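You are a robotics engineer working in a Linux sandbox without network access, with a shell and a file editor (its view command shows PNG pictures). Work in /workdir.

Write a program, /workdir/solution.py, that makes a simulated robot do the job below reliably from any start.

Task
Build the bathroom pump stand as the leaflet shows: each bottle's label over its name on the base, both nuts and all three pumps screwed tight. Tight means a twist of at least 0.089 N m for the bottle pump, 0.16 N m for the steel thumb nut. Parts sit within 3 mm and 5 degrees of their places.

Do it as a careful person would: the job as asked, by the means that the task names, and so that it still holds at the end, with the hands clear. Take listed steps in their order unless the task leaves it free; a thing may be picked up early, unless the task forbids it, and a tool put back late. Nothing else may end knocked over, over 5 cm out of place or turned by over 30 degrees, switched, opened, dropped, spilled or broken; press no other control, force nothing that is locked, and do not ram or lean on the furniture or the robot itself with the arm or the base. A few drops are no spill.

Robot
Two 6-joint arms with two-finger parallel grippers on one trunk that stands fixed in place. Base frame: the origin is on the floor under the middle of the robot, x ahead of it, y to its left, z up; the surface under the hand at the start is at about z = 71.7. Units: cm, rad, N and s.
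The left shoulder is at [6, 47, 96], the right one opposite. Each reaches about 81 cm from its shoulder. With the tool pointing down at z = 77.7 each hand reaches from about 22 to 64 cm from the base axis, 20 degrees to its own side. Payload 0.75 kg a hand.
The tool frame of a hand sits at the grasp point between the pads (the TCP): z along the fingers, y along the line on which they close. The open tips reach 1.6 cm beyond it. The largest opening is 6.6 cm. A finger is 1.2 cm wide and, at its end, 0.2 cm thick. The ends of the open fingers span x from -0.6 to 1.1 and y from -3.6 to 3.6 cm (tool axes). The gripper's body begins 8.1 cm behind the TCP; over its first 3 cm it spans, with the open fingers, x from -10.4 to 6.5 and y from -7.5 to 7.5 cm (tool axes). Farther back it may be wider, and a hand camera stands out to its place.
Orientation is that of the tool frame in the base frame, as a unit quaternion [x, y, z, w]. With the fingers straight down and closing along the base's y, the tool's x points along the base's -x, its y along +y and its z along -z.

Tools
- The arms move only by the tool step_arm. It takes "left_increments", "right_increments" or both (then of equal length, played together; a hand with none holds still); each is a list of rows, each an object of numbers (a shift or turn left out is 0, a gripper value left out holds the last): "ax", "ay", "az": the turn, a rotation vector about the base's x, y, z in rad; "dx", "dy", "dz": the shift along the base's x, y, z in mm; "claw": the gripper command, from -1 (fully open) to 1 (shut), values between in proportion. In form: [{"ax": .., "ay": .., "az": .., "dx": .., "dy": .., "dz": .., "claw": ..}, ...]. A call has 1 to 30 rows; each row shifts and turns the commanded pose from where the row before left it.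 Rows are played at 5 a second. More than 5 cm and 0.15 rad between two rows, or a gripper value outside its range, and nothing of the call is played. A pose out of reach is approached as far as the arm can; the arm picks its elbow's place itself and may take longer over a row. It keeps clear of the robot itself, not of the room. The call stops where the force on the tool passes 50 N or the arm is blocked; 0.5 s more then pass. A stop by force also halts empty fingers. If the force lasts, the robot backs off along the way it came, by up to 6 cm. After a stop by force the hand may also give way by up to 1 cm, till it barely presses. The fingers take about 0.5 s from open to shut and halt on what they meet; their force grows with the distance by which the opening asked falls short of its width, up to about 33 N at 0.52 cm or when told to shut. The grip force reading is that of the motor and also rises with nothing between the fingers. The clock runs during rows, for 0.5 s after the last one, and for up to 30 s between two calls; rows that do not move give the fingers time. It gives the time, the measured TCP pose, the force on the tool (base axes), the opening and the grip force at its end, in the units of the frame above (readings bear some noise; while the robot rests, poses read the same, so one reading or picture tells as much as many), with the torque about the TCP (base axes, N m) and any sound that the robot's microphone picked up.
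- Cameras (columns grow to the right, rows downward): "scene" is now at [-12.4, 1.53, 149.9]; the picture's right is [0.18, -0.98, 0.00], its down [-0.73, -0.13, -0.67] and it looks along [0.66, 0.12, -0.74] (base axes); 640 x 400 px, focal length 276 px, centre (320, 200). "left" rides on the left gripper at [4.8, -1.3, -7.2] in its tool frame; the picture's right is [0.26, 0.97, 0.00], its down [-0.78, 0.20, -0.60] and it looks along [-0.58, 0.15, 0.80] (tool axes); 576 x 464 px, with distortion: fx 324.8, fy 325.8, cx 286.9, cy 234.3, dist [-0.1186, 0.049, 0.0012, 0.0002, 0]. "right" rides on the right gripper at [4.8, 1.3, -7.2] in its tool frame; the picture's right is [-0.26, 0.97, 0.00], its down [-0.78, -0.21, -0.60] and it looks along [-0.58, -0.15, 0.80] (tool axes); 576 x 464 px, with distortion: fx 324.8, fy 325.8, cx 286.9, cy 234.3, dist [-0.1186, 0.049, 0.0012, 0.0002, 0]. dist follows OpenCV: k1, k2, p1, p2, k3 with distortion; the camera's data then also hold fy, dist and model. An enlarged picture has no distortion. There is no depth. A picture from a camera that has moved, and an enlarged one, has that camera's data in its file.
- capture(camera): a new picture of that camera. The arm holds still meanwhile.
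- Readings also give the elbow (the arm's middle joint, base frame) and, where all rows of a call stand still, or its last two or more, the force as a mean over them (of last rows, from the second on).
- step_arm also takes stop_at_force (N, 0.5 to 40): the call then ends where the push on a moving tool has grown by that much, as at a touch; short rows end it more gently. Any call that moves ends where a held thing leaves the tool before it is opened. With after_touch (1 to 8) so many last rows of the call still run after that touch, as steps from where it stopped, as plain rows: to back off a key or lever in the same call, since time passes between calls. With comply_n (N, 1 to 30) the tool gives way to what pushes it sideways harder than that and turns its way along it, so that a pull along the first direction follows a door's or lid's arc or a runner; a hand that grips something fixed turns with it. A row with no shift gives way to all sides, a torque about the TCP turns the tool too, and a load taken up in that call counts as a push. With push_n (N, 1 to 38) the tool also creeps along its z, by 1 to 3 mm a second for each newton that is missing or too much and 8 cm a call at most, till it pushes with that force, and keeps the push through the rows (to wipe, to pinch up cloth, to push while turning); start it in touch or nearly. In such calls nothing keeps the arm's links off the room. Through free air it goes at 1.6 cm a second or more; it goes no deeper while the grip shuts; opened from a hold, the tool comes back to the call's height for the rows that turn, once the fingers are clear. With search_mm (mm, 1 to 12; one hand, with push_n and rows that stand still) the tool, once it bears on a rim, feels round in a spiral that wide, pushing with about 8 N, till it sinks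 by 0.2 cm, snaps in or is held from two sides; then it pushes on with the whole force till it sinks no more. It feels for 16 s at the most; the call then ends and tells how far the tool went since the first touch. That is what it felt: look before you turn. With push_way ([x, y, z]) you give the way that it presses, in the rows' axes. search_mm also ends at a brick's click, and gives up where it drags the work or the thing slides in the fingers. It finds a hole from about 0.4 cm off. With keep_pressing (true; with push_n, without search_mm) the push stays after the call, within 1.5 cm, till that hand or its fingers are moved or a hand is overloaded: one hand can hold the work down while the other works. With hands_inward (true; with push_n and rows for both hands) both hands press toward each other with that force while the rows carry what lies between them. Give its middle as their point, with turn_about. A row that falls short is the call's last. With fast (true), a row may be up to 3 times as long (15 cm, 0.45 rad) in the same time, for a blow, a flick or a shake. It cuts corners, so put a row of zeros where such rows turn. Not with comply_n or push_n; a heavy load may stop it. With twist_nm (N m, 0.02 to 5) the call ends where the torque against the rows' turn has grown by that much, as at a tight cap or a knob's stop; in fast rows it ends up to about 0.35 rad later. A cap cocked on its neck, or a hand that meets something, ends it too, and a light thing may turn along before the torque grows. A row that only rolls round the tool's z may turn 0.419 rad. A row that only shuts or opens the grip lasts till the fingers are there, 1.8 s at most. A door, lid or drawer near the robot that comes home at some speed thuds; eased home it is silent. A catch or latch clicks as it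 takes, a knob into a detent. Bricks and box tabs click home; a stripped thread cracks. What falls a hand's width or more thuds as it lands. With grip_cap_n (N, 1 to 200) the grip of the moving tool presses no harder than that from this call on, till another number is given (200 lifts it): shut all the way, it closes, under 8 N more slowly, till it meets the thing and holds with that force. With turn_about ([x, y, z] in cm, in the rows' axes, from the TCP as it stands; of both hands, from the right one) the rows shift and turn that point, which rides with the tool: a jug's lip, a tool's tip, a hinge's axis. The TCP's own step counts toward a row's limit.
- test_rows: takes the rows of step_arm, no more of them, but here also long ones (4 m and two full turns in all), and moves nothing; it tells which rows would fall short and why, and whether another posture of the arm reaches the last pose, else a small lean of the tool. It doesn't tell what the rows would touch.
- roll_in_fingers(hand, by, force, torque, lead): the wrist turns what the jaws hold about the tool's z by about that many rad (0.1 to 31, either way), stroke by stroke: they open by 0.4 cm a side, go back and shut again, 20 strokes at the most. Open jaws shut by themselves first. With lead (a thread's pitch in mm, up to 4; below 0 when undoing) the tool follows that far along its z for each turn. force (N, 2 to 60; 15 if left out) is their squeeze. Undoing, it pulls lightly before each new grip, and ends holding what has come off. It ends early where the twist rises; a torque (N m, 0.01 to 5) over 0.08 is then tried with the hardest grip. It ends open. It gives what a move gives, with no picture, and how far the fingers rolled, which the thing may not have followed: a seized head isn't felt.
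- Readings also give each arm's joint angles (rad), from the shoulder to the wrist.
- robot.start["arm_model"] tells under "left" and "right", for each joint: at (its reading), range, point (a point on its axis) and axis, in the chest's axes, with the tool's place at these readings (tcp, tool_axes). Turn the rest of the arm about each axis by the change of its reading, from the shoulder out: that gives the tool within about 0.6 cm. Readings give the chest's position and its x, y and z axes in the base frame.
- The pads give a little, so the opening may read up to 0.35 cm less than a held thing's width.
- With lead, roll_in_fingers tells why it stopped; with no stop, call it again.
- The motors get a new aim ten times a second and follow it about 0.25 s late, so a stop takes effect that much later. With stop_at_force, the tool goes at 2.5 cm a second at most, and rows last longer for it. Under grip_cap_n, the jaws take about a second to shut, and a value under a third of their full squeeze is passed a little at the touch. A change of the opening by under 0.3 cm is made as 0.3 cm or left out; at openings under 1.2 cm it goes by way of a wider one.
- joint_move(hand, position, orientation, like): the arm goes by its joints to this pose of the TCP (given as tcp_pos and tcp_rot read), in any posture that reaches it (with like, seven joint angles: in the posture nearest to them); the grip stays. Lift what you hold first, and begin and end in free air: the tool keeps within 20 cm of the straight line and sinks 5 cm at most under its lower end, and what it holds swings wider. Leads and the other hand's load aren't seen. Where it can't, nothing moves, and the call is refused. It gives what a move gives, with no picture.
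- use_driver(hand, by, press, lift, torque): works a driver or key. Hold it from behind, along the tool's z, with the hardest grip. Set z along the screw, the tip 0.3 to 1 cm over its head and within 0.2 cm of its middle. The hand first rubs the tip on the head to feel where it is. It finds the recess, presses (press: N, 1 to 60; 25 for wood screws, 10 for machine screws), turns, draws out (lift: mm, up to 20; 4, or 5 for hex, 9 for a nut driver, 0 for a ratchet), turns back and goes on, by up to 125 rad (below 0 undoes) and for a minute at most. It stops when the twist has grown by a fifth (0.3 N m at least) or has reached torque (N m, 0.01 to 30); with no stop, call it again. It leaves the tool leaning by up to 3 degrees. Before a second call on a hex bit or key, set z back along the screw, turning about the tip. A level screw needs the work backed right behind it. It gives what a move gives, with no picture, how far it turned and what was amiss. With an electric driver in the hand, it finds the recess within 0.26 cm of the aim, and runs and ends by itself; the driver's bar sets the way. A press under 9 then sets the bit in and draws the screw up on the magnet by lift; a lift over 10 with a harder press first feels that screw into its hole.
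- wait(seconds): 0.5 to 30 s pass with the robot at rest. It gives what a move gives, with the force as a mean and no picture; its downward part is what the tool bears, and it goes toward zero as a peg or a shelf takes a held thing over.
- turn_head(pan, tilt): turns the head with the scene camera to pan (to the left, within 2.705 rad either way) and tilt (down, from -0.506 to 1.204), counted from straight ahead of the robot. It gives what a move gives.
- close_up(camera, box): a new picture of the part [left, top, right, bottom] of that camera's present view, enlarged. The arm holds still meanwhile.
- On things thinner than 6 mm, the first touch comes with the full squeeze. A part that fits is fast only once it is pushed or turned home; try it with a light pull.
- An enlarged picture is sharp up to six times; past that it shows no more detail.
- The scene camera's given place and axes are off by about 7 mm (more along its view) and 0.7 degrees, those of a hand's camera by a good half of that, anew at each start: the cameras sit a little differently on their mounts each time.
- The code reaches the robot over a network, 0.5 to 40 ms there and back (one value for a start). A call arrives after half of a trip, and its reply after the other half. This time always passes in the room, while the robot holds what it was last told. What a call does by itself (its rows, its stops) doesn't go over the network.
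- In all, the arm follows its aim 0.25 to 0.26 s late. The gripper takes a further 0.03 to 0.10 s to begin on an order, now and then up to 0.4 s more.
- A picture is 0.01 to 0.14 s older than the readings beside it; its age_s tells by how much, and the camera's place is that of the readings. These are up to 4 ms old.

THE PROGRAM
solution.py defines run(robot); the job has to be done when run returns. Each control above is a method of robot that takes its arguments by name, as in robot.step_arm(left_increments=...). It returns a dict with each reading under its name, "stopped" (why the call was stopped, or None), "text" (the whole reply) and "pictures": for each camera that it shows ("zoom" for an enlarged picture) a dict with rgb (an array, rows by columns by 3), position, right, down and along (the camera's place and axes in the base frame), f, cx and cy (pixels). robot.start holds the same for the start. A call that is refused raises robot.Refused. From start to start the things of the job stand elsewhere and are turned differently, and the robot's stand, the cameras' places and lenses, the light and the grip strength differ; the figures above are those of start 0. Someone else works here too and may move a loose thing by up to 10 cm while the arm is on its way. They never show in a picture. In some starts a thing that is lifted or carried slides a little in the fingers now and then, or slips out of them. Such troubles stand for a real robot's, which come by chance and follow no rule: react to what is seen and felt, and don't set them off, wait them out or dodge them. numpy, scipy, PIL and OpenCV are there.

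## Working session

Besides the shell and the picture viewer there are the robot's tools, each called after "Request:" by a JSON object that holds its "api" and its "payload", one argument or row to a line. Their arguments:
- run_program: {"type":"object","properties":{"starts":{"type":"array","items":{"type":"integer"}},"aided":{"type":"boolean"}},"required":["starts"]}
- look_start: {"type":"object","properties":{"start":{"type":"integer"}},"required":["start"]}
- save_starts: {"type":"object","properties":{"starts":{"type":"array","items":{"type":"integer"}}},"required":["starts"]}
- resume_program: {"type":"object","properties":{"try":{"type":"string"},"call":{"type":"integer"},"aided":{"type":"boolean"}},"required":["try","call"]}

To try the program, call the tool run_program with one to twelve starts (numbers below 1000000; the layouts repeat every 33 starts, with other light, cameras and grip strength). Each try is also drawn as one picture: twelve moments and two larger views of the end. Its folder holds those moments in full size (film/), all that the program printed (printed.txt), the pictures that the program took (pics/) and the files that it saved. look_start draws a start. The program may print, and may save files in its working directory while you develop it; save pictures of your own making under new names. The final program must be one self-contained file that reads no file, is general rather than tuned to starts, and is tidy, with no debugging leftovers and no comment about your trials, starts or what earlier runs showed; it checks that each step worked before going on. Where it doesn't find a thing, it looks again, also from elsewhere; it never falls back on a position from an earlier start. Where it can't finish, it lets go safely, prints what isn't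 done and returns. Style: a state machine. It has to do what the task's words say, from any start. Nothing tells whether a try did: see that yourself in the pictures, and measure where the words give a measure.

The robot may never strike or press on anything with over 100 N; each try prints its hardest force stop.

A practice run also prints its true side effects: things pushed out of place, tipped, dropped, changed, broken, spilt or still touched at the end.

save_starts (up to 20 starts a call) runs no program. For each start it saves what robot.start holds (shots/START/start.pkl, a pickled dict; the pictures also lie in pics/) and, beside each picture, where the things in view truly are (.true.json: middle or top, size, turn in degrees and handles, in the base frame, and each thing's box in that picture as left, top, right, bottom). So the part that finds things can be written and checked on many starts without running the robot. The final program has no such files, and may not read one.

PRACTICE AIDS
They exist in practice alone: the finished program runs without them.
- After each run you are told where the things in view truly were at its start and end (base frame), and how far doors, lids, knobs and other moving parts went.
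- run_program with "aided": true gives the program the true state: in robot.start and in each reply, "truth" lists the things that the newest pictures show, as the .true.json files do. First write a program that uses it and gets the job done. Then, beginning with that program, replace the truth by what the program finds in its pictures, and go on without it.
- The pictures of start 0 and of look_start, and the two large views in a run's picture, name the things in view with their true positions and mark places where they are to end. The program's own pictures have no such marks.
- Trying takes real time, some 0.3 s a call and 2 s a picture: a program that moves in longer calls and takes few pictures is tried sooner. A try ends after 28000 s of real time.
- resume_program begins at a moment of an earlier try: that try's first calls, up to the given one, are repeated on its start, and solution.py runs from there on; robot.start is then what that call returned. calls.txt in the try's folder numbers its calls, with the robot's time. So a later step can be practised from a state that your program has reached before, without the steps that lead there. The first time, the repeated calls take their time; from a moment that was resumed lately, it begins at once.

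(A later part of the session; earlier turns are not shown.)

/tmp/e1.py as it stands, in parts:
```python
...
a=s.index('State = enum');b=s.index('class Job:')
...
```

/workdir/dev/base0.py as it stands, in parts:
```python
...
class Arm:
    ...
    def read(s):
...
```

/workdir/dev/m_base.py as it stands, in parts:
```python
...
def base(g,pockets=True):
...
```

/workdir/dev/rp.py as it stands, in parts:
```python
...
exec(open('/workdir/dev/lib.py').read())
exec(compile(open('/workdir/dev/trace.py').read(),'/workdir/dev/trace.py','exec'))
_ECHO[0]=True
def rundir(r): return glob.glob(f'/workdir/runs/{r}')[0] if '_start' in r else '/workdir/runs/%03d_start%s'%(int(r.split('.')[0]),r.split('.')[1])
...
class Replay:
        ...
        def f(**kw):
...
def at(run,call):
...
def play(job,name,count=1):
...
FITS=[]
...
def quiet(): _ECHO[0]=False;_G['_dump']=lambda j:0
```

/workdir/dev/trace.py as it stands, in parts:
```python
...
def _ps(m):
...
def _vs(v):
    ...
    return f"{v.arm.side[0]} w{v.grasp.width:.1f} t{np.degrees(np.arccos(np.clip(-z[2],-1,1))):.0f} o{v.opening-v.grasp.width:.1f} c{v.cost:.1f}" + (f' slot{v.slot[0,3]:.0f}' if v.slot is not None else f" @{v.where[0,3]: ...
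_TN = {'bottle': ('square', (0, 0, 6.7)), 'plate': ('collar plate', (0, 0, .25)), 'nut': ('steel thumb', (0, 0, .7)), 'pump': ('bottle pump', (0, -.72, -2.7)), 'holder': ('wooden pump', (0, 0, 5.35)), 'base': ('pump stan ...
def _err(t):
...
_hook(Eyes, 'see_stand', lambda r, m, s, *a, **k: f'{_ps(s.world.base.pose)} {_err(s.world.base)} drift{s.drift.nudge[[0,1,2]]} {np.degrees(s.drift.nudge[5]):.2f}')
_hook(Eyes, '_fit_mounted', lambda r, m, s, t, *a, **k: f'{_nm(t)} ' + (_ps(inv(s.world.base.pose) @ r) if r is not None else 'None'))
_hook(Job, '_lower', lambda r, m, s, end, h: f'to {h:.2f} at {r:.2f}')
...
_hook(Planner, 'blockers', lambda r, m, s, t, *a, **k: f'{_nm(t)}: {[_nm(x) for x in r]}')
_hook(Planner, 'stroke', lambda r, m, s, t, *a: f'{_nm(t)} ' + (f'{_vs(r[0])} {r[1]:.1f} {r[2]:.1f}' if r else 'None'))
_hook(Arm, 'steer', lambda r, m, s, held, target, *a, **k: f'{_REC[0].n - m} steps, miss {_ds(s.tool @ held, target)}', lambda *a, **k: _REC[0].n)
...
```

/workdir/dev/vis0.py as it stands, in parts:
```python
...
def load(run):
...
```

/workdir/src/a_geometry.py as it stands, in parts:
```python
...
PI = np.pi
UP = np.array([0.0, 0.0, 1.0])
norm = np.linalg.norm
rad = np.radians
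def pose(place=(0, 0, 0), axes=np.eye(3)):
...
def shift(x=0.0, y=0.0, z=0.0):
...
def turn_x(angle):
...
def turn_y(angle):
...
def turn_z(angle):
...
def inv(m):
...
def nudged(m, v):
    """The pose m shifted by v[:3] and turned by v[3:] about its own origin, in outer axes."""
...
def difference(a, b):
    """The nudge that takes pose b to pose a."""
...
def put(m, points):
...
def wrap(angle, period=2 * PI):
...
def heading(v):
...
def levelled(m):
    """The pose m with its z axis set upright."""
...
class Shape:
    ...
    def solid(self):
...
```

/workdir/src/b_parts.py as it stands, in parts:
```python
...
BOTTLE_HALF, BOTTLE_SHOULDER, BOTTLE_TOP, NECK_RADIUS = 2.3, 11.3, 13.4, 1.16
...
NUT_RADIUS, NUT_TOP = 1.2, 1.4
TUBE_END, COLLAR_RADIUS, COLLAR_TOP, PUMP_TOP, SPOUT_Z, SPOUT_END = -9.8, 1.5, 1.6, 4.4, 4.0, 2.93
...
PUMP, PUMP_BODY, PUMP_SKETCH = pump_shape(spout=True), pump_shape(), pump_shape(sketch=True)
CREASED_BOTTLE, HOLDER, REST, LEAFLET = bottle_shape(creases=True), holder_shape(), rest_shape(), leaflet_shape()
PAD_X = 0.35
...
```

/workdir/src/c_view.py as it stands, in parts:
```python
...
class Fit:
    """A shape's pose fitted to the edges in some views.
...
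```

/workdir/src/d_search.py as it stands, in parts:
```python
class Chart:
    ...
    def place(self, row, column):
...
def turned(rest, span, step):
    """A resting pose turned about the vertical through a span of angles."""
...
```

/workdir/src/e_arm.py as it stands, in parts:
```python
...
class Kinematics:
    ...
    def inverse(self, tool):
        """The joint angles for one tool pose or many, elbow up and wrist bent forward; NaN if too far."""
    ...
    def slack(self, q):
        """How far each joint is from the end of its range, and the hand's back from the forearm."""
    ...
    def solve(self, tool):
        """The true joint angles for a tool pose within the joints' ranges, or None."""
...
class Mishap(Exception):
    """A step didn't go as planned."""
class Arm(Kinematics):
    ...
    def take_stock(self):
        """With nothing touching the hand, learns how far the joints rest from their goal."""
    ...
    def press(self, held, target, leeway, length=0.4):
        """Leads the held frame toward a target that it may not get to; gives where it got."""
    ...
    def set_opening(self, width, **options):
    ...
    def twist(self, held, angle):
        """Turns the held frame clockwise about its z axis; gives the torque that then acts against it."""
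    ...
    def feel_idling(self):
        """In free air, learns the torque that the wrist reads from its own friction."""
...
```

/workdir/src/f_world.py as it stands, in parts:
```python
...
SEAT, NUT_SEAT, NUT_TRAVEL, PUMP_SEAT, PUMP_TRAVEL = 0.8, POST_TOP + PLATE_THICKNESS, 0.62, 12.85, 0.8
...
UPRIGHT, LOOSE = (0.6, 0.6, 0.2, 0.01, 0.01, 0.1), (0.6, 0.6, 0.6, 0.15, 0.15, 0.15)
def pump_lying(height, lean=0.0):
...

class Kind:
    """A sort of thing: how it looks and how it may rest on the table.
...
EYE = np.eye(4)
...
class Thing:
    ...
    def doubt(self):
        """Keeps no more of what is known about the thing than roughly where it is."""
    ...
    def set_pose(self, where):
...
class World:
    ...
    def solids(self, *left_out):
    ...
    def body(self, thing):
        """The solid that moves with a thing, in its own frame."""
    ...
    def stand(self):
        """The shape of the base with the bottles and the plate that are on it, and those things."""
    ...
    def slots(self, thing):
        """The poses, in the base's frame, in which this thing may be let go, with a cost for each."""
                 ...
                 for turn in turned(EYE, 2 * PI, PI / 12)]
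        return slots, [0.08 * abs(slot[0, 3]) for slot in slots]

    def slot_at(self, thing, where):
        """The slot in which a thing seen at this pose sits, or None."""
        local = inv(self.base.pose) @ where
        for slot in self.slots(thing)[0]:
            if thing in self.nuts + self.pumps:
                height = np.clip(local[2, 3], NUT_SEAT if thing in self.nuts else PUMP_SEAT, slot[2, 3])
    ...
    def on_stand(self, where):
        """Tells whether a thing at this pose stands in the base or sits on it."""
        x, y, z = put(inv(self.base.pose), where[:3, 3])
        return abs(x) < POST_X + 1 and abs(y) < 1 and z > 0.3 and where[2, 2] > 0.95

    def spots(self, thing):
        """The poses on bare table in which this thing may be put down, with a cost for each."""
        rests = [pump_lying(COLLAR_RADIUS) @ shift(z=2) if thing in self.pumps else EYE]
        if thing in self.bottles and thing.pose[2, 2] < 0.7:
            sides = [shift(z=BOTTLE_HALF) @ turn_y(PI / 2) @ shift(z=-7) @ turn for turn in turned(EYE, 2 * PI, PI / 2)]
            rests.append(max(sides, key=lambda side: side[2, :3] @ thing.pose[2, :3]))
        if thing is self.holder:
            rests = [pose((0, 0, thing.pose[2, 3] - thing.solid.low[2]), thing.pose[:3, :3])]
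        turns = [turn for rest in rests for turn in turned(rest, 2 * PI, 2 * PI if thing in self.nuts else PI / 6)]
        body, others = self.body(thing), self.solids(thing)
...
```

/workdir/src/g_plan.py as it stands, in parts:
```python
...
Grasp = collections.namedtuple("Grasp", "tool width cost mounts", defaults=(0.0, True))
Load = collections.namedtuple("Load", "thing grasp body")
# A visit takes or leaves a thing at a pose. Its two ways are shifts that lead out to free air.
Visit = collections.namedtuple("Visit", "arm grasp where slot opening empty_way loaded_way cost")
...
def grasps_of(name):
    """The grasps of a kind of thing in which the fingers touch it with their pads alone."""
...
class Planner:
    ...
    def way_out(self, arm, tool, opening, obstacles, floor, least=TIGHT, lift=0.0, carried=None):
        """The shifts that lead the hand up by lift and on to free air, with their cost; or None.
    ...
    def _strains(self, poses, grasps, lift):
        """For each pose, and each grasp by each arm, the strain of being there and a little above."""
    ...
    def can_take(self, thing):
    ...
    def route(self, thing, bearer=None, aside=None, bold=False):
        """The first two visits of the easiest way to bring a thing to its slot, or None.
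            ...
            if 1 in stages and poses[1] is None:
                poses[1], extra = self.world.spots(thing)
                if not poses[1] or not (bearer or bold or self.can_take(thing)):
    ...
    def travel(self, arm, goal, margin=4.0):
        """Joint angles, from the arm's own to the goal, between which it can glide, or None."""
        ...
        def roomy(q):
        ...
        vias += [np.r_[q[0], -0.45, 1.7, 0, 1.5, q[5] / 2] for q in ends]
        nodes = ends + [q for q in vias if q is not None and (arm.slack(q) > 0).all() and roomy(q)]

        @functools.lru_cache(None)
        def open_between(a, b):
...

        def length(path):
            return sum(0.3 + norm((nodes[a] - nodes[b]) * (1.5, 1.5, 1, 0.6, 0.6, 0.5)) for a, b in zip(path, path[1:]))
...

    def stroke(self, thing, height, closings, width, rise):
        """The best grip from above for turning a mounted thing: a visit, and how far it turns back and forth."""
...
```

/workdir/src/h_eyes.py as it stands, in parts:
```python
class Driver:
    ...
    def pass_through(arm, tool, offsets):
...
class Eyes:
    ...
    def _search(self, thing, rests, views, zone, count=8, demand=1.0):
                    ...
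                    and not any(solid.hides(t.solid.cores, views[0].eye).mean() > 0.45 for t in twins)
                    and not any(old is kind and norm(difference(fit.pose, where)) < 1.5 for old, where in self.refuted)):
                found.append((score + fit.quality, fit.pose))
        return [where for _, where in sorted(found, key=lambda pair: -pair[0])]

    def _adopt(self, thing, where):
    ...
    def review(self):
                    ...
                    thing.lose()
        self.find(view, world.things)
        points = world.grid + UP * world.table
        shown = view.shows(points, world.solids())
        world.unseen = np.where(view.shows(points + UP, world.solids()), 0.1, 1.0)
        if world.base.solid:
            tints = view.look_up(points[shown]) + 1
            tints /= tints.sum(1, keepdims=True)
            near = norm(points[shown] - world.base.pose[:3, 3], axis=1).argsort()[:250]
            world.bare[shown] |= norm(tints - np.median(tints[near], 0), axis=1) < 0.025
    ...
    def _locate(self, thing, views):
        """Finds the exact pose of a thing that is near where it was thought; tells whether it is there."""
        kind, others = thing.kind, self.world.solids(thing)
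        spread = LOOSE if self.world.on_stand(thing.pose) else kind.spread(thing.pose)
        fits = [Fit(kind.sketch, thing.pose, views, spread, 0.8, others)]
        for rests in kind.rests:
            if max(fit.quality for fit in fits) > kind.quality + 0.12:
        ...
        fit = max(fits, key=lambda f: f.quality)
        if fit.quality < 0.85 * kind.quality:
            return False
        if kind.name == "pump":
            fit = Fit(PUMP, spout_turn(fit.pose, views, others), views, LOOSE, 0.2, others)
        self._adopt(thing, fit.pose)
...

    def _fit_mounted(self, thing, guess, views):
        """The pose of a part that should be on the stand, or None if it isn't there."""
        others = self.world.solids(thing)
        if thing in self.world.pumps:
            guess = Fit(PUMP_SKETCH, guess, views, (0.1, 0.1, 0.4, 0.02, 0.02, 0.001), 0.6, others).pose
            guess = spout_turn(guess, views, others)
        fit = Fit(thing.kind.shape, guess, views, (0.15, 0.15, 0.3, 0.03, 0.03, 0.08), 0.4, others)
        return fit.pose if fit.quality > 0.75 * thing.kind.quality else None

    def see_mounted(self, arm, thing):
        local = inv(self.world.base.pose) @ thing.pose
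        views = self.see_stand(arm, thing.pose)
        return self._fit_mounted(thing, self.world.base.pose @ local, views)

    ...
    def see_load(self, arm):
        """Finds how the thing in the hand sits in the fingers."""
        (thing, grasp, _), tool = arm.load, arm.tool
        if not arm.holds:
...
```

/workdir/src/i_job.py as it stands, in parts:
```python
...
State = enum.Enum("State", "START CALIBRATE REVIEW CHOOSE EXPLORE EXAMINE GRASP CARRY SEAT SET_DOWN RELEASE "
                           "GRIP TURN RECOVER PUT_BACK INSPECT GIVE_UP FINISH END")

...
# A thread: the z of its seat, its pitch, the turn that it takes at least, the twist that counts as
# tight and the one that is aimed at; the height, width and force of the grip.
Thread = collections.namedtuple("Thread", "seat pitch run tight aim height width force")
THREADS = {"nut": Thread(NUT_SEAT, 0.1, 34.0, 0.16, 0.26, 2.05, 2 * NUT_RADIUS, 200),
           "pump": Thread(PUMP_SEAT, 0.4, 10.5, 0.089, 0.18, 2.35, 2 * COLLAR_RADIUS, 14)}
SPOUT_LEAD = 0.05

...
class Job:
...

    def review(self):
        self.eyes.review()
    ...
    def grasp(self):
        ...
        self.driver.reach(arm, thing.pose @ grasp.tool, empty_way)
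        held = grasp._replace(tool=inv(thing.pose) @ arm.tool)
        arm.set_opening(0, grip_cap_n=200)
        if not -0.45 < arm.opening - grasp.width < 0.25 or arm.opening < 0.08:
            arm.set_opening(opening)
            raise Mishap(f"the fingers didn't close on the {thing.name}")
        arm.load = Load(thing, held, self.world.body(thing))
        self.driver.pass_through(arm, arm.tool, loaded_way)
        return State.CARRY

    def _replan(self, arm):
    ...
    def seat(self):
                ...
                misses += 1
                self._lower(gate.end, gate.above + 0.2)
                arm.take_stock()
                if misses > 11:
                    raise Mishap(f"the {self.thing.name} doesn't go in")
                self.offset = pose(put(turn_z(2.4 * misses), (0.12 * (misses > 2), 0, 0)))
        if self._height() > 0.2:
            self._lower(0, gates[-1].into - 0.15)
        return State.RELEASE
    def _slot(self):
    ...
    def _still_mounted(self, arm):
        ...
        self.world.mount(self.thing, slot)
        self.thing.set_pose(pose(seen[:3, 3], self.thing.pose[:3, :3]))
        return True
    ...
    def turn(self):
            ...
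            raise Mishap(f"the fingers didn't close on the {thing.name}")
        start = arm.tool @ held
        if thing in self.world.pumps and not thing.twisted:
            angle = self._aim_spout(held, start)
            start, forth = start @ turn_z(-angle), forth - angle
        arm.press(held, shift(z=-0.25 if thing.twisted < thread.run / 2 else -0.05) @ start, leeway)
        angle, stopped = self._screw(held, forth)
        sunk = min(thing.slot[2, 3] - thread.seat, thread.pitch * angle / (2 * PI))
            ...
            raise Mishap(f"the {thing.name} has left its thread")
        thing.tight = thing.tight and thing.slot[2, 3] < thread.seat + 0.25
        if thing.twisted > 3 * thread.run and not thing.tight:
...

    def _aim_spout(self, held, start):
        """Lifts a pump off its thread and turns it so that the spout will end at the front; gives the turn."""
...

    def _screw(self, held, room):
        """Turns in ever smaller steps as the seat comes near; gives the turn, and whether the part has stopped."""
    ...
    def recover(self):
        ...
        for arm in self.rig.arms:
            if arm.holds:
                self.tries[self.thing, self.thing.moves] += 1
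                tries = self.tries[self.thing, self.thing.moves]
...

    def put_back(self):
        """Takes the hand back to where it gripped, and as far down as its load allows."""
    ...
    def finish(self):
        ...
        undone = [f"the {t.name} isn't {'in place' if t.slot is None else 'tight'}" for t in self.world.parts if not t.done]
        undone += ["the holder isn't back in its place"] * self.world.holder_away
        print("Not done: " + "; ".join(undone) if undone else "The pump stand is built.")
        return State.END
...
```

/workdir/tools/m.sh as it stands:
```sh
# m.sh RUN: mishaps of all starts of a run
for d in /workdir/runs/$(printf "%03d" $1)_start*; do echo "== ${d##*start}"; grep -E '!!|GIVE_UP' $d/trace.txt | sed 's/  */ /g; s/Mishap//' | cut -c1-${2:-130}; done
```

```bash
cd /workdir && cat > /tmp/q.py <<'EOF'
exec(open('/workdir/dev/rp.py').read());quiet()
job,name=at('32.5',(970,'CHOOSE'));W=job.world;P=job.planner;t=W.pumps[2]
G=grasps_of('pump');print(len(G),P.can_take(t))
t0=time.time();poses,e=W.spots(t);print(time.time()-t0);S=P._strains(poses,G,3.0);print(time.time()-t0,np.isfinite(S).sum())
print(poses[0],W.on_stand(poses[0]))
oc=cheapest_chain;N=collections.Counter()
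def cheapest_chain(T):
    r=oc(T);N[len(T),len(r)]+=1;return r
print(P.route(t),N,time.time()-t0)
EOF
python3 /tmp/q.py | head -50
```

```text
974 True
0.12258791923522949
0.9895944595336914 249305
[[ -0.     0.87   0.5   29.6 ]
 [  0.    -0.5    0.87 -46.96]
 [  1.     0.     0.    74.11]
 [  0.     0.     0.     1.  ]] False
None Counter({(2, 2): 215, (2, 0): 1, (3, 0): 1, (4, 0): 1}) 3.2484490871429443
```

```bash
cd /workdir && sed -n '1,/^class Shape/p' src/a_geometry.py
```

```text
"""Builds the bathroom pump stand: three bottles, the collar plate, two nuts, three pumps.

Lengths are in cm, angles in rad; a pose is a 4 x 4 matrix in the robot's base frame.
"""
import collections
import contextlib
import enum
import functools
import itertools

import cv2
import numpy as np
from scipy.optimize import least_squares
from scipy.spatial import ConvexHull
from scipy.spatial.transform import Rotation

# ---------------------------------------------------------------------------------------------
# Geometry
# ---------------------------------------------------------------------------------------------

PI = np.pi
UP = np.array([0.0, 0.0, 1.0])
norm = np.linalg.norm
rad = np.radians


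def pose(place=(0, 0, 0), axes=np.eye(3)):
    result = np.eye(4)
    result[:3, :3], result[:3, 3] = axes, place
    return result


def shift(x=0.0, y=0.0, z=0.0):
    return pose((x, y, z))


def turn_x(angle):
    c, s = np.cos(angle), np.sin(angle)
    return np.array([[1, 0, 0, 0], [0, c, -s, 0], [0, s, c, 0], [0, 0, 0, 1]])


def turn_y(angle):
    c, s = np.cos(angle), np.sin(angle)
    return np.array([[c, 0, s, 0], [0, 1, 0, 0], [-s, 0, c, 0], [0, 0, 0, 1]])


def turn_z(angle):
    c, s = np.cos(angle), np.sin(angle)
    return np.array([[c, -s, 0, 0], [s, c, 0, 0], [0, 0, 1, 0], [0, 0, 0, 1]])


def inv(m):
    return pose(-m[:3, :3].T @ m[:3, 3], m[:3, :3].T)


def from_vector(v):
    """The pose of a shift and a rotation vector."""
    return pose(v[:3], cv2.Rodrigues(np.array(v[3:6], float))[0])


def to_vector(m):
    return np.r_[m[:3, 3], Rotation.from_matrix(m[:3, :3]).as_rotvec()]


def nudged(m, v):
    """The pose m shifted by v[:3] and turned by v[3:] about its own origin, in outer axes."""
    return pose(m[:3, 3] + v[:3], from_vector(v)[:3, :3] @ m[:3, :3])


def difference(a, b):
    """The nudge that takes pose b to pose a."""
    return to_vector(pose(a[:3, 3] - b[:3, 3], a[:3, :3] @ b[:3, :3].T))


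def lever(m, pivot):
    """The matrix that tells a nudge of pose m as a nudge of the pivot, in the pivot's own axes."""
    result = np.eye(6)
    result[:3, 3:] = np.cross(np.eye(3), pivot[:3, 3] - m[:3, 3]).T
    return np.kron(np.eye(2), pivot[:3, :3].T) @ result


def put(m, points):
    return np.asarray(points, float) @ m[:3, :3].T + m[:3, 3]


def unit(v):
    return v / (norm(v, axis=-1, keepdims=True) + 1e-12)


def wrap(angle, period=2 * PI):
    return (angle + period / 2) % period - period / 2


def heading(v):
    return np.arctan2(v[1], v[0])


def angle_between(a, b):
    return np.arccos(np.clip(unit(a) @ unit(b), -1, 1))


def spaced(a, b, step):
    """Points from a to b, both included, no farther apart than step."""
    a, b = np.asarray(a, float), np.asarray(b, float)
    return np.linspace(a, b, int(np.ceil(norm(b - a) / step - 1e-9)) + 1)


def levelled(m):
    """The pose m with its z axis set upright."""
    return pose(m[:3, 3]) @ turn_z(heading(m[:3, 0]))


def box_corners(low, high):
    return np.array(list(itertools.product(*zip(low, high))), float)


def disc_corners(x, y, z, radius, count=12):
    angle = np.arange(count) * 2 * PI / count
    return np.c_[x + radius * np.cos(angle), y + radius * np.sin(angle), np.full(count, z)]


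class Solid:
    """A union of convex pieces, kept as their planes and as points along their edges."""

    def __init__(self, pieces, where, planes, starts, points):
        self.pieces, self.where = pieces, where
        self.planes, self.starts, self.points = planes, starts, points
        self.low, self.high = points.min(0), points.max(0)

    @classmethod
    def around(cls, pieces, step=0.6):
        """The solid whose pieces are the hulls of these sets of corners."""
        planes, points = [], []
        for corners in pieces:
            hull = ConvexHull(corners)
            flat = hull.equations.round(5)
            planes.append(np.unique(flat, axis=0))
            for face, neighbours in enumerate(hull.neighbors):
                for k, other in enumerate(neighbours):
                    if other > face and (flat[face] != flat[other]).any():
                        points.append(spaced(*hull.points[np.delete(hull.simplices[face], k)], step))
        points = np.vstack(points)
        _, keep = np.unique(np.round(points / (0.4 * step)), axis=0, return_index=True)
        points = np.vstack([points[keep], *pieces])
        starts = np.cumsum([0] + [len(p) for p in planes[:-1]])
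        return cls(pieces, np.eye(4), np.vstack(planes), starts, np.unique(points.round(3), axis=0))

    def at(self, m):
        return Solid(self.pieces, m @ self.where, self.planes @ inv(m), self.starts, put(m, self.points))

    def distance(self, points):
        """A lower bound of each point's distance; below zero inside."""
        beyond = self.planes[:, :3] @ points.T + self.planes[:, 3:]
        return np.maximum.reduceat(beyond, self.starts).min(0)

    @property
    def corners(self):
        return put(self.where, np.vstack(self.pieces))

    @property
    def cores(self):
        return put(self.where, [piece.mean(0) for piece in self.pieces])

    def gap(self, other, limit):
        """The room between two solids, or limit where there is more."""
        if (self.low > other.high + limit).any() or (other.low > self.high + limit).any():
            return limit
        least = limit
        for a, b in ((self, other), (other, self)):
            near = b.points[((b.points > a.low - limit) & (b.points < a.high + limit)).all(1)]
            if len(near):
                least = min(least, a.distance(near).min())
        return least

    def clashes(self, other):
        """Tells whether two solids lie deeper in each other than errors of sight can explain."""
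        return min(*self.distance(other.cores), *other.distance(self.cores)) < -0.35 or self.gap(other, 0) < -0.7

    def hides(self, points, eye, shrink=0.04):
        """Tells for each point whether the solid lies between it and the eye."""
        start = self.planes[:, :3] @ points.T + self.planes[:, 3:] + shrink
        end = self.planes[:, :3] @ eye[:, None] + self.planes[:, 3:] + shrink
        falls = start > end
        crossing = start / np.where(falls, start - end, start - end - 1e-9)
        enter = np.maximum.reduceat(np.where(falls, crossing, 0), self.starts)
        leave = np.minimum.reduceat(np.where(falls, 1, crossing), self.starts)
        return (np.maximum(enter, 0) < np.minimum(leave, 1)).any(0)


class Shape:
```

```bash
cd /workdir && cat tools/ed.py && cat > /tmp/e.py <<'EOF'
exec(open('/workdir/tools/ed.py').read())
sub('a','from scipy.spatial import ConvexHull','from scipy.sparse.csgraph import dijkstra\nfrom scipy.spatial import ConvexHull')
sub('f','''class Kind:''','''def is_perched(slot):
    """Tells whether a pump at this pose on the base hangs on the rim of its bottle's neck."""
    return slot[2, 2] > 0.95 and slot[2, 3] + 3 * norm(slot[:2, 2]) > PUMP_SEAT + PUMP_TRAVEL + 0.6


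class Kind:''')
sub('f','''        local = inv(self.base.pose) @ where
        for slot in self.slots(thing)[0]:
''','''        local = inv(self.base.last_pose) @ where
        for slot in self.slots(thing)[0]:
            if thing in self.pumps and is_perched(local) and norm(local[:2, 3] - slot[:2, 3]) < 1:
                return local
''')
sub('f','x, y, z = put(inv(self.base.pose), where[:3, 3])','x, y, z = put(inv(self.base.last_pose), where[:3, 3])')
sub('f','''        return slots, [0.08 * abs(slot[0, 3]) for slot in slots]''','''        return slots, [0.08 * abs(slot[0, 3]) + 0.3 * (slot[0, 0] < 0.99) for slot in slots]''')
sub('f','''    def spots(self, thing):
        """The poses on bare table in which this thing may be put down, with a cost for each."""
        rests = [pump_lying(COLLAR_RADIUS) @ shift(z=2) if thing in self.pumps else EYE]
        if thing in self.bottles and thing.pose[2, 2] < 0.7:
            sides = [shift(z=BOTTLE_HALF) @ turn_y(PI / 2) @ shift(z=-7) @ turn for turn in turned(EYE, 2 * PI, PI / 2)]
            rests.append(max(sides, key=lambda side: side[2, :3] @ thing.pose[2, :3]))
        if thing is self.holder:
            rests = [pose((0, 0, thing.pose[2, 3] - thing.solid.low[2]), thing.pose[:3, :3])]
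''','''    def spots(self, thing, origin):
        """The poses on bare table in which a thing that lay at origin may be put down, with a cost for each."""
        def same_side_up(lying, step):
            return max((lying @ turn for turn in turned(EYE, 2 * PI, step)), key=lambda m: m[2, :3] @ origin[2, :3])

        rests = [same_side_up(pump_lying(COLLAR_RADIUS) @ shift(z=2), PI / 12) if thing in self.pumps else EYE]
        if thing in self.bottles and origin[2, 2] < 0.7:
            rests.append(same_side_up(shift(z=BOTTLE_HALF) @ turn_y(PI / 2) @ shift(z=-7), PI / 2))
        if thing is self.holder:
            rests = [pose((0, 0, origin[2, 3] - HOLDER.solid.at(origin).low[2]), origin[:3, :3])]
''')
sub('g','"thing grasp body")','"thing grasp body origin")')
sub('g','self.world.spots(thing)','self.world.spots(thing, bearer.load.origin if bearer else thing.pose)')
sub('h','(thing, grasp, _), tool = arm.load, arm.tool','(thing, grasp, *_), tool = arm.load, arm.tool')
sub('g','''        nodes = ends + [q for q in vias if q is not None and (arm.slack(q) > 0).all() and roomy(q)]

''','''        scatter = np.random.default_rng(0).normal(size=(90, 6)) * np.outer(np.linspace(0.05, 0.3, 90), (1, 1, 1, 2, 2, 2))
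        nodes = list(ends)

''')
s=open('/workdir/src/g_plan.py').read();a=s.index('        def length(path):');b=s.index('    def stroke(')
open('/workdir/src/g_plan.py','w').write(s[:a]+'''        for batch in (vias, np.vstack([q + scatter for q in ends])):
            nodes += [q for q in batch if q is not None and (arm.slack(q) > 0).all() and roomy(q)]
            scaled = np.array(nodes) * (1.5, 1.5, 1, 0.6, 0.6, 0.5)
            path = shortest_open_path(0.3 + norm(scaled[:, None] - scaled, axis=2), open_between)
            if path:
                return [nodes[k] for k in path]
        return None

'''+s[b:]+'''

def shortest_open_path(lengths, is_open):
    """The shortest chain of open links from node 0 to node 1, or None."""
    for _ in range(900):
        totals, before = dijkstra(lengths, indices=0, return_predecessors=True)
        if np.isinf(totals[1]):
            break
        path = [1]
        while path[0]:
            path.insert(0, before[path[0]])
        shut = next((link for link in sorted(zip(path, path[1:]), key=min) if not is_open(*link)), None)
        if not shut:
            return path
        lengths[shut] = np.inf
    return None
''')
setdef('g','stroke','''    def stroke(self, thing, thread, turns, rise):
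        """The best grip from above for one of these clockwise turns of a mounted thing, or None.

        Gives a visit, and the least and the most turn that the hand can make from it.
        """
        angles, options, opening = np.arange(-59, 60) * 0.1, [], thread.width + 1.4
        swings = np.array([nudged(thing.pose, np.r_[0, 0, 0, -angle * UP]) for angle in angles])
        for arm, closing, lean in itertools.product(self.arms, thread.closings, rad([0, -7, 7, -14, 14, -22, 22])):
            tool = shift(z=thread.height - 1) @ turn_z(closing) @ turn_y(PI + lean) @ shift(-PAD_X, 0, -1)
            joints = arm.inverse(swings @ tool)
            strain = np.maximum(arm.strain(joints), arm.strain(arm.inverse(shift(z=rise) @ swings @ tool)))
            if np.isfinite(strain[59]):
                barred = ~np.isfinite(strain) | ~(np.abs(joints - joints[59])[:, 5] < np.abs(angles) + 0.5)
                span = [way * 0.1 * (np.argmax(np.r_[barred[59::way], True]) - 1) for way in (-1, 1)]
                for turn, angle in zip(turns, np.clip(turns, *span)):
                    cost = (25 * abs(lean) + abs(turn - angle) + 0.1 * abs(turn) + strain[59 + int(5 * angle)]
                            + 0.5 * norm(arm.q[:3] - joints[59, :3]))
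                    if abs(angle) >= min(0.45, abs(turn)):
                        options.append((cost, arm, Grasp(tool, thread.width), angle, span))
        for _, arm, grasp, angle, span in sorted(options, key=lambda option: option[0])[:12]:
            ways = [self.way_out(arm, swings[k] @ grasp.tool, opening, obstacles, self.world.table)
                    for k, obstacles in ((59, self.world.solids()), (59 + int(10 * angle), self.world.solids(thing)))]
            if all(ways):
                return Visit(arm, grasp, thing.pose, thing.slot, opening, ways[0][0], [rise * UP], 0), span
        return None
''')
setdef('h','_fit_mounted','''    def _fit_mounted(self, thing, guess, views):
        """The pose of a part that should be on the stand, or None if it isn't there."""
        others, spread = self.world.solids(thing), (0.15, 0.15, 0.3, 0.03, 0.03, 0.08)
        if thing in self.world.pumps:
            foot = shift(z=self.world.table - guess[2, 3]) @ levelled(guess)
            starts = [guess] + [foot @ shift(z=PUMP_SEAT + rise) for rise in (0, PUMP_TRAVEL)]
            starts += [foot @ turn @ shift(0, -0.2, SEAT + BOTTLE_TOP + 0.1) @ turn_x(0.12) @ turn.T
                       for turn in turned(EYE, 2 * PI, PI / 4)]
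            fits = [Fit(PUMP_BODY, start, views, (*spread[:5], 0.001), 0.4, others) for start in starts]
            guess = spout_turn(max(fits, key=lambda f: f.quality + 0.05 * (f is fits[0])).pose, views, others, 0.6)
        fit = Fit(thing.kind.shape, guess, views, spread, 0.3 if thing in self.world.pumps else 0.4, others)
        return fit.pose if fit.quality > 0.75 * thing.kind.quality else None
''')
sub('h','''                    and not any(old is kind and norm(difference(fit.pose, where)) < 1.5 for old, where in self.refuted)):
                found.append((score + fit.quality, fit.pose))
        return [where for _, where in sorted(found, key=lambda pair: -pair[0])]
''','''                    and self._is_new(thing, fit.pose, self.refuted)):
                found.append((score + fit.quality, fit.pose))
        return [where for _, where in sorted(found, key=lambda pair: -pair[0])]

    def _is_new(self, thing, where, refuted=()):
        """Tells whether a pose is neither that of a thing of the same kind nor one that has been refuted."""
        taken = [(t.kind, t.pose) for t in self.world.parts if t.solid and t is not thing] + list(refuted)
        return not any(kind is thing.kind and norm(difference(where, other)) < 1.5 for kind, other in taken)
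''')
sub('h','''        self.find(view, world.things)
        points = world.grid''','''        if world.base.solid:
            self._find_on_stand()
        self.find(view, world.things)
        points = world.grid''')
sub('h','''    def review(self):''','''    def _find_on_stand(self):
        """Looks in the nearest slot for each lost part that was last seen over the stand."""
        world = self.world
        for thing in world.parts:
            if thing.pose is None and thing.last_pose is not None and world.on_stand(thing.last_pose):
                guess = min((world.base.pose @ slot for slot in world.slots(thing)[0]),
                            key=lambda where: norm(difference(where, thing.last_pose)))
                seen = self._fit_mounted(thing, guess, [self.scene(thing.kind.shape.solid.at(guess).points)])
                if seen is not None and self._is_new(thing, seen, self.refuted):
                    thing.set_pose(seen)

    def review(self):''')
sub('h','''        kind, others = thing.kind, self.world.solids(thing)
        spread = LOOSE if self.world.on_stand(thing.pose) else kind.spread(thing.pose)
        fits = [Fit(kind.sketch, thing.pose, views, spread, 0.8, others)]
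''','''        kind, others, on_stand = thing.kind, self.world.solids(thing), self.world.on_stand(thing.pose)
        seen = self._fit_mounted(thing, thing.pose, views) if on_stand else None
        if seen is not None:
            thing.set_pose(seen)
            return True
        fits = [Fit(kind.sketch, thing.pose, views, LOOSE if on_stand else kind.spread(thing.pose), 0.8, others)]
''')
sub('h','''        if fit.quality < 0.85 * kind.quality:
            return False
        if kind.name == "pump":
''','''        if fit.quality < 0.85 * kind.quality or not self._is_new(thing, fit.pose):
            return False
        if kind.name == "pump":
''')
# job
sub('i','"GRIP TURN RECOVER','"GRIP LIFT TURN RECOVER')
sub('i','''the height, width and force of the grip.
Thread = collections.namedtuple("Thread", "seat pitch run tight aim height width force")
THREADS = {"nut": Thread(NUT_SEAT, 0.1, 34.0, 0.16, 0.26, 2.05, 2 * NUT_RADIUS, 200),
           "pump": Thread(PUMP_SEAT, 0.4, 10.5, 0.089, 0.18, 2.35, 2 * COLLAR_RADIUS, 14)}
SPOUT_LEAD = 0.05''','''the height, width, force and directions of the grip.
Thread = collections.namedtuple("Thread", "seat pitch run tight aim height width force closings")
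THREADS = {"nut": Thread(NUT_SEAT, 0.1, 34.0, 0.16, 0.26, 2.05, 2 * NUT_RADIUS, 200, np.arange(24) * PI / 12),
           "pump": Thread(PUMP_SEAT, 0.4, 10.5, 0.089, 0.18, 2.35, 2 * COLLAR_RADIUS, 14, (-PI / 2, PI / 2))}
# A pump is tight after two full turns and this much more.
SPOUT_LEAD = 0.03''')
sub('i','''        held = grasp._replace(tool=inv(thing.pose) @ arm.tool)
        arm.set_opening(0, grip_cap_n=200)
        if not -0.45 < arm.opening - grasp.width < 0.25 or arm.opening < 0.08:
            arm.set_opening(opening)
            raise Mishap(f"the fingers didn't close on the {thing.name}")
        arm.load = Load(thing, held, self.world.body(thing))
        self.driver.pass_through(arm, arm.tool, loaded_way)
        return State.CARRY
''','''        self._take_hold()
        self.driver.pass_through(arm, arm.tool, loaded_way)
        return State.CARRY

    def _take_hold(self):
        thing, arm, grasp = self.thing, self.pick.arm, self.pick.grasp
        held = grasp._replace(tool=inv(thing.pose) @ arm.tool)
        arm.set_opening(0, grip_cap_n=200)
        if not -0.45 < arm.opening - grasp.width < 0.25 or arm.opening < 0.08:
            arm.set_opening(self.pick.opening)
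            raise Mishap(f"the fingers didn't close on the {thing.name}")
        arm.load = Load(thing, held, self.world.body(thing), thing.pose)
''')
setdef('i','grip','''    def _turns_to_front(self):
        """The turns that would aim the spout of a pump that has to be set on anew; else nothing."""
        thing = self.thing
        turn = wrap(heading(thing.slot[:3, 0]) - SPOUT_LEAD)
        amiss = abs(turn) > 0.045 and not thing.twisted and self.tries[State.LIFT, thing] < 6
        return [turn, turn - 2 * PI * np.sign(turn)] if thing in self.world.pumps and (amiss or is_perched(thing.slot)) else []

    def grip(self):
        """Brings the open fingers down round a nut or a pump's collar."""
        thing, turns = self.thing, self._turns_to_front()
        found = self.planner.stroke(thing, THREADS[thing.kind.name], turns or [2 * PI], 1.6 if turns else 0)
        self.tries[thing] += 1
        if not found or self.tries[thing] > 40:
            self.tries[State.LIFT, thing] += 6
            return State.GRIP if turns and self.tries[thing] < 40 else State.GIVE_UP
        self.place, self.span = found
        arm, grasp, way = self.place.arm, self.place.grasp, self.place.empty_way
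        self.driver.get_clear(arm)
        if abs(arm.opening - self.place.opening) > 0.3:
            arm.set_opening(self.place.opening)
        self.driver.travel(arm, arm.solve(pose(way[-1]) @ thing.pose @ grasp.tool))
        if not self._still_mounted(arm):
            raise Mishap(f"the {thing.name} isn't on its thread")
        if norm(difference(self.place.slot, thing.slot)[3:]) > 0.2 or bool(turns) != bool(self._turns_to_front()):
            return State.GRIP
        if not turns and (arm.idle_torque is None or not thing.twisted):
            arm.feel_idling()
        self.place = self.place._replace(where=pose(thing.pose[:3, 3], self.place.where[:3, :3]))
        self.driver.reach(arm, self.place.where @ grasp.tool, way)
        return State.LIFT if turns else State.TURN

    def lift(self):
        """Lifts a pump's collar off its neck and turns it so that the spout will end at the front."""
        thing, world, arm, turns = self.thing, self.world, self.place.arm, np.array(self._turns_to_front())
        angles = np.clip(turns, *self.span)
        angle = angles[(np.abs(turns - angles) + 0.1 * np.abs(turns)).argmin()]
        x = min(world.pockets, key=lambda pocket: abs(pocket - thing.slot[0, 3]))
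        slot = shift(x, 0, PUMP_SEAT + PUMP_TRAVEL) @ turn_z(heading(thing.slot[:3, 0]))
        self.tries[State.LIFT, thing] += 1
        self.pick = self.place = self.place._replace(slot=slot)
        self._take_hold()
        thing.doubt()
        self.offset, stand = EYE, self.eyes.stand_seen
        height = self._lower(0, 1.7)
        self.eyes.see_stand(arm, self._slot())
        if height < 0.9 or norm(difference(self.eyes.stand_seen, stand)) > 0.4:
            self._lower(0, 0)
            return State.RELEASE
        arm.take_stock()
        arm.twist(inv(arm.load.grasp.tool), angle)
        self.place = self.place._replace(slot=slot @ turn_z(-angle), where=self._slot() @ turn_z(-angle))
        return State.SEAT
''')
sub('i','''        start = arm.tool @ held
        if thing in self.world.pumps and not thing.twisted:
            angle = self._aim_spout(held, start)
            start, forth = start @ turn_z(-angle), forth - angle
        arm.press(held, shift(z=-0.25 if thing.twisted < thread.run / 2 else -0.05) @ start, leeway)
''','''        arm.press(held, shift(z=-0.25 if thing.twisted < thread.run / 2 else -0.05) @ arm.tool @ held, leeway)
''')
s=open('/workdir/src/i_job.py').read();a=s.index('    def _aim_spout');b=s.index('    def _screw(');open('/workdir/src/i_job.py','w').write(s[:a]+s[b:])
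sub('i','thing.slot[2, 3] < thread.seat + 0.25','thing.slot[2, 3] - thread.seat < (0.45 if thing.twisted > thread.run else 0.3)')
sub('i','''        undone += ["the holder isn't back in its place"] * self.world.holder_away
''','''        if self.world.holder_away:
            undone.append("the holder isn't back in its place")
''')
sub('i','''        self.thing.set_pose(pose(seen[:3, 3], self.thing.pose[:3, :3]))''','''        self.thing.set_pose(pose(seen[:3, 3], self.thing.pose[:3, :3]))''')
sub('i','''            if arm.holds:
                self.tries[self.thing''','''            if arm.holds and self.thing in self.world.pumps and self._is_in_bottle(arm):
                return State.RELEASE
            if arm.holds:
                self.tries[self.thing''')
sub('i','''    def put_back(self):''','''    def _is_in_bottle(self, arm):
        aimed = self.place and self.place.slot is not None and self.world.base.solid
        return aimed and self.world.on_stand(arm.tool @ inv(arm.load.grasp.tool)) and self._height() < 2.3

    def put_back(self):''')
EOF
python3 /tmp/e.py && cat > /tmp/q.py <<'EOF'
exec(open('/workdir/dev/rp.py').read());quiet()
Load.__new__.__defaults__=(None,)
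job,name=at('32.0',(641,'CARRY'));W=job.world;P=job.planner;t=W.pumps[1];arm=job.pick.arm
job.eyes.see_load(arm)
q=arm.solve(pose(job.place.loaded_way[-1])@job.place.where@arm.load.grasp.tool);print(arm.q,q,job.pick.loaded_way,job.place.loaded_way)
for m in (4,1.8):
    t0=time.time();print(P.travel(arm,q,m),time.time()-t0)
job,name=at('32.5',(970,'CHOOSE'));W=job.world;P=job.planner;t=W.pumps[2]
_ECHO[0]=True;P.route(t)
job,name=at('32.0',(630,'CHOOSE'));play(job,name)
EOF
python3 /tmp/q.py
```

```text
import re
def sub(f,old,new,count=1):
    import glob
    p=glob.glob(f'/workdir/src/{f}_*.py')[0] if len(f)==1 else '/workdir/'+f;s=open(p).read()
    assert s.count(old)>=1,('missing',f,old[:80]); assert count==0 or s.count(old)==count,('ambiguous',f,old[:80],s.count(old))
    open(p,'w').write(s.replace(old,new))
def setdef(f,name,new):
    """replaces def/class `name` (any indentation) up to the next thing of the same or lower indentation"""
    import glob
    p=glob.glob(f'/workdir/src/{f}_*.py')[0];L=open(p).read().split('\n')
    hits=[i for i,l in enumerate(L) if re.match(r'\s*(def|class) '+name+r'\b',l)];assert len(hits)==1,(name,hits);i=hits[0];ind=len(L[i])-len(L[i].lstrip())
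    j=i+1
    while j<len(L) and (not L[j].strip() or len(L[j])-len(L[j].lstrip())>ind): j+=1
    while not L[j-1].strip(): j-=1
    new=new.strip('\n').split('\n') if new.strip() else []
    if not new: j+=1+(ind==0)
    open(p,'w').write('\n'.join(L[:i]+new+L[j:]))
[ 0.14  1.11  0.8   0.66  1.3  -2.68] [ 0.94  0.56  2.05 -0.58  1.09  1.76] [array([0. , 0. , 0.8]), array([ 2.25, -0.99,  2.52])] [array([0. , 0. , 0.8]), array([0. , 0. , 3.1])]
[array([ 0.14,  1.11,  0.8 ,  0.66,  1.3 , -2.68]), array([ 0.17,  1.07,  0.58,  0.63,  1.11, -2.43]), array([ 0.94,  0.05,  1.87, -0.58,  1.09,  1.76]), array([ 0.94,  0.56,  2.05, -0.58,  1.09,  1.76])] 0.5603272914886475
[array([ 0.14,  1.11,  0.8 ,  0.66,  1.3 , -2.68]), array([ 0.11,  0.97,  0.89,  0.6 ,  1.19, -2.54]), array([ 0.54,  0.19,  1.56,  0.04,  1.2 , -0.46]), array([ 0.94,  0.44,  2.05, -0.56,  1.18,  1.7 ]), array([ 0.94,  0.56,  2.05, -0.58,  1.09,  1.76])] 0.7605586051940918
 970      0  route pump2 r w3.0 t18 o2.2 c0.1 @33,-41 -> r w3.0 t21 o2.2 c0.1 @44,-3 cpu10
 630      0 CHOOSE nut1
 630      0  route pump0 r w3.0 t21 o1.4 c0.5 @36,-12 -> r w3.0 t21 o1.4 c0.5 @34,-21 cpu9
```

```bash
cd /workdir && cat > /tmp/e.py <<'EOF'
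exec(open('/workdir/tools/ed.py').read())
sub('i','''                self._lower(gate.end, gate.above + 0.2)
                arm.take_stock()
                if misses > 11:
                    raise Mishap(f"the {self.thing.name} doesn't go in")
''','''                if misses > 11:
                    raise Mishap(f"the {self.thing.name} doesn't go in")
                self._lower(gate.end, gate.above + 0.2)
                arm.take_stock()
''')
sub('i','''            self._lower(0, 0)
            return State.RELEASE''','''            self.tries[State.LIFT, thing] += 3
            self._lower(0, 0)
            return State.RELEASE''')
sub('dev/trace.py',"{_vs(r[0])} {r[1]:.1f} {r[2]:.1f}","{_vs(r[0])} {np.array(r[1])} for {np.array(a[1])}")
sub('dev/trace.py','''(_ps(inv(s.world.base.pose) @ r) if r is not None else 'None'))''','''(_ps(inv(s.world.base.last_pose) @ r) if r is not None else 'None') + _rel(t, a[0]))
def _rel(t, guess):
    if not _REC[0]: return ''
    key, c = _TN[t.kind.name]; L = [x for x in _REC[0].truth if x['name'].startswith(key)]; B = [x for x in _REC[0].truth if x['name'].startswith('pump stand base')]
    if not (L and B): return ''
    x = min(L, key=lambda x: norm(put(guess, c) - x['centre'])); return f" TRUE z{x['centre'][2] - c[2] - B[0]['foot_top_z'][0]:.1f} y{wrap(x['yaw'] - B[0]['yaw'], 360):.0f} t{x['tilt']}"''')
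EOF
python3 /tmp/e.py; cat > dev/s_7.py <<'EOF'
# replay pump examinations; test empty slots for false positives
exec(open('/workdir/dev/rp.py').read());quiet()
Load.__new__.__defaults__=(None,)
for RUN in sys.argv[1:]:
    T=[l.split() for l in open(rundir(RUN)+'/trace.txt')];out=[];fp=[]
    for l in T:
        if len(l)==4 and l[2]=='EXAMINE' and l[3].startswith('pump'):
            job,name=at(RUN,(int(l[0]),l[2]))
            if job.world.base.pose is None: continue
            try: play(job,name)
            except Exception as e: print(e)
            t=job.thing
            if t.pose is None: out.append(f'{l[0]}:None');continue
            L=[x for x in _REC[0].truth if x['name'].startswith('bottle pump')];c=put(t.pose,(0,-.72,-2.7));x=min(L,key=lambda x:norm(c-x['centre']))
            out.append(f"{l[0]}:{(c-x['centre']).round(1)}q{FITS[-2][0].quality:.2f}s{np.degrees(np.arcsin(-t.pose[2,1])):.0f}"+('M' if t.slot is not None else ''))
        if len(l)==4 and l[2]=='GRIP' and int(l[0])<700:
            job,name=at(RUN,(int(l[0]),l[2]));V=[];old=Eyes.see_stand
            Eyes.see_stand=lambda *a:V.append(old(*a)) or V[-1]
            oldst=Planner.stroke
            try: play(job,name)
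            except Exception as e: pass
            Eyes.see_stand=old;W=job.world
            if not V: continue
            for t in [p for p in W.pumps if p.slot is None][:1]+[p for p in W.nuts if p.slot is None][:1]:
                for s in W.slots(t)[0][::24]:
                    for vs in (V[0],V[0][1:]):
                        job.eyes._fit_mounted(t,W.base.pose@s,vs);fp.append(f'{t.name[0]}{FITS[-1][0].quality:.2f}/{FITS[-1][0].count}')
    print(RUN,*out);print('   empty',*fp[:24])
EOF
export OMP_NUM_THREADS=1; python3 dev/s_7.py 32.0 32.3 32.10 | grep -v diverged & python3 dev/s_7.py 32.12 32.19 32.5 | grep -v diverged; wait
```

```text
32.12 61:[ 0.3 -0.1 -0.2]q0.81s-5 69:[ 0.1 -0.  -0.1]q0.73s-2 77:[ 0.2 -0.2 -0.3]q0.66s-3 391:[ 0.1  0.1 -0.1]q0.82s-5 635:[ 0.2  0.  -0.2]q0.77s-1 639:[-0.   0.1  0.1]q0.68s4M 657:[0.1 0.  0. ]q0.65s3M 845:[ 0.1 -0.   0. ]q0.81s-1
   empty p0.25/117 p0.19/101 p0.20/189 p0.13/99
32.19 70:[-0.4  0.1 -0. ]q0.80s-1 78:[-0.3  0.3  0. ]q0.84s-2 86:[-0.3  0.4 -0.1]q0.86s-23 391:[-0.4  0.1  0. ]q0.84s-4 553:[-0.2  0.3 -0. ]q0.77s-4 579:[-0.6  0.3 -0.1]q0.83s-5
   empty p0.23/194 p0.23/99 p0.29/184 p0.27/96 p0.25/180 p0.19/100 p0.24/183 p0.31/89 p0.20/98 p0.20/98 p0.23/181 p0.23/92 p0.28/130 p0.17/98 p0.26/142 p0.21/94 p0.33/150 p0.22/101 p0.25/101 p0.26/97
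32.5 53:[ 0.9  0.4 -0.1]q0.80s-27 57:[0.7 0.5 0. ]q0.81s-6 61:[0.5 0.5 0.3]q0.76s-21 966:[ 0.7  0.5 -0.2]q0.80s-22
   empty p0.22/105 p0.22/97 p0.27/192 p0.22/98 p0.17/134 p0.19/97 p0.30/147 p0.20/98 p0.17/174 p0.24/97 p0.19/176 p0.18/98 p0.28/138 p0.23/97 p0.27/146 p0.21/98 p0.17/169 p0.22/97 p0.20/180 p0.17/99
32.0 53:[-0.9 -0.2 -0.3]q0.79s3 61:[-0.9 -0.3 -0.2]q0.80s1 65:[-0.9 -0.2 -0.2]q0.73s-5 663:[-0.9 -0.2 -0.2]q0.80s30 689:[-1.  -0.1 -0.2]q0.82s-3 693:[-0.9 -0.3 -0.4]q0.82s-2 717:[-0.9 -0.2 -0.1]q0.87s-2 802:[-0.9 -0.2 -0. ]q0.65s9M
   empty
32.3 55:[-0.1  0.2 -0. ]q0.82s-24 59:[-0.2  0.1  0.1]q0.76s-19 63:[-0.3  0.1  0.1]q0.72s-20 264:[-0.3  0.1 -0. ]q0.77s-23 270:[-0.2  0.1 -0.1]q0.79s-24 418:[-0.2 -0.   0.1]q0.80s-21 660:[-0.5  0.1  0. ]q0.69s4M 664:[-0.2 -0.   0.1]q0.77s-21 712:[-0.3  0.3 -0.3]q0.60s-29 761:[-0.2  0.   0.1]q0.80s-2 765:None 781:None
   empty
32.10 53:[ 0.4  0.3 -0.3]q0.84s-5 61:[ 0.3  0.2 -0.2]q0.87s-4 73:[0.2 0.1 0. ]q0.80s1 880:[ 0.3  0.2 -0.1]q0.76s-6
   empty p0.32/184 p0.23/96 p0.30/124 p0.20/99 p0.22/169 p0.20/96 p0.24/147 p0.29/98 p0.26/176 p0.20/95 p0.24/119 p0.29/98 p0.30/179 p0.22/95 p0.24/152 p0.29/98 p0.24/176 p0.31/94 p0.29/106 p0.23/96 p0.29/181 p0.31/94 p0.24/130 p0.26/98
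```

```bash
cd /workdir && python3 tools/build.py dev/trace.py && sh tools/bak.sh d && python3 -m pyflakes solution.py 2>/dev/null | head
```

```text
2774 lines
```

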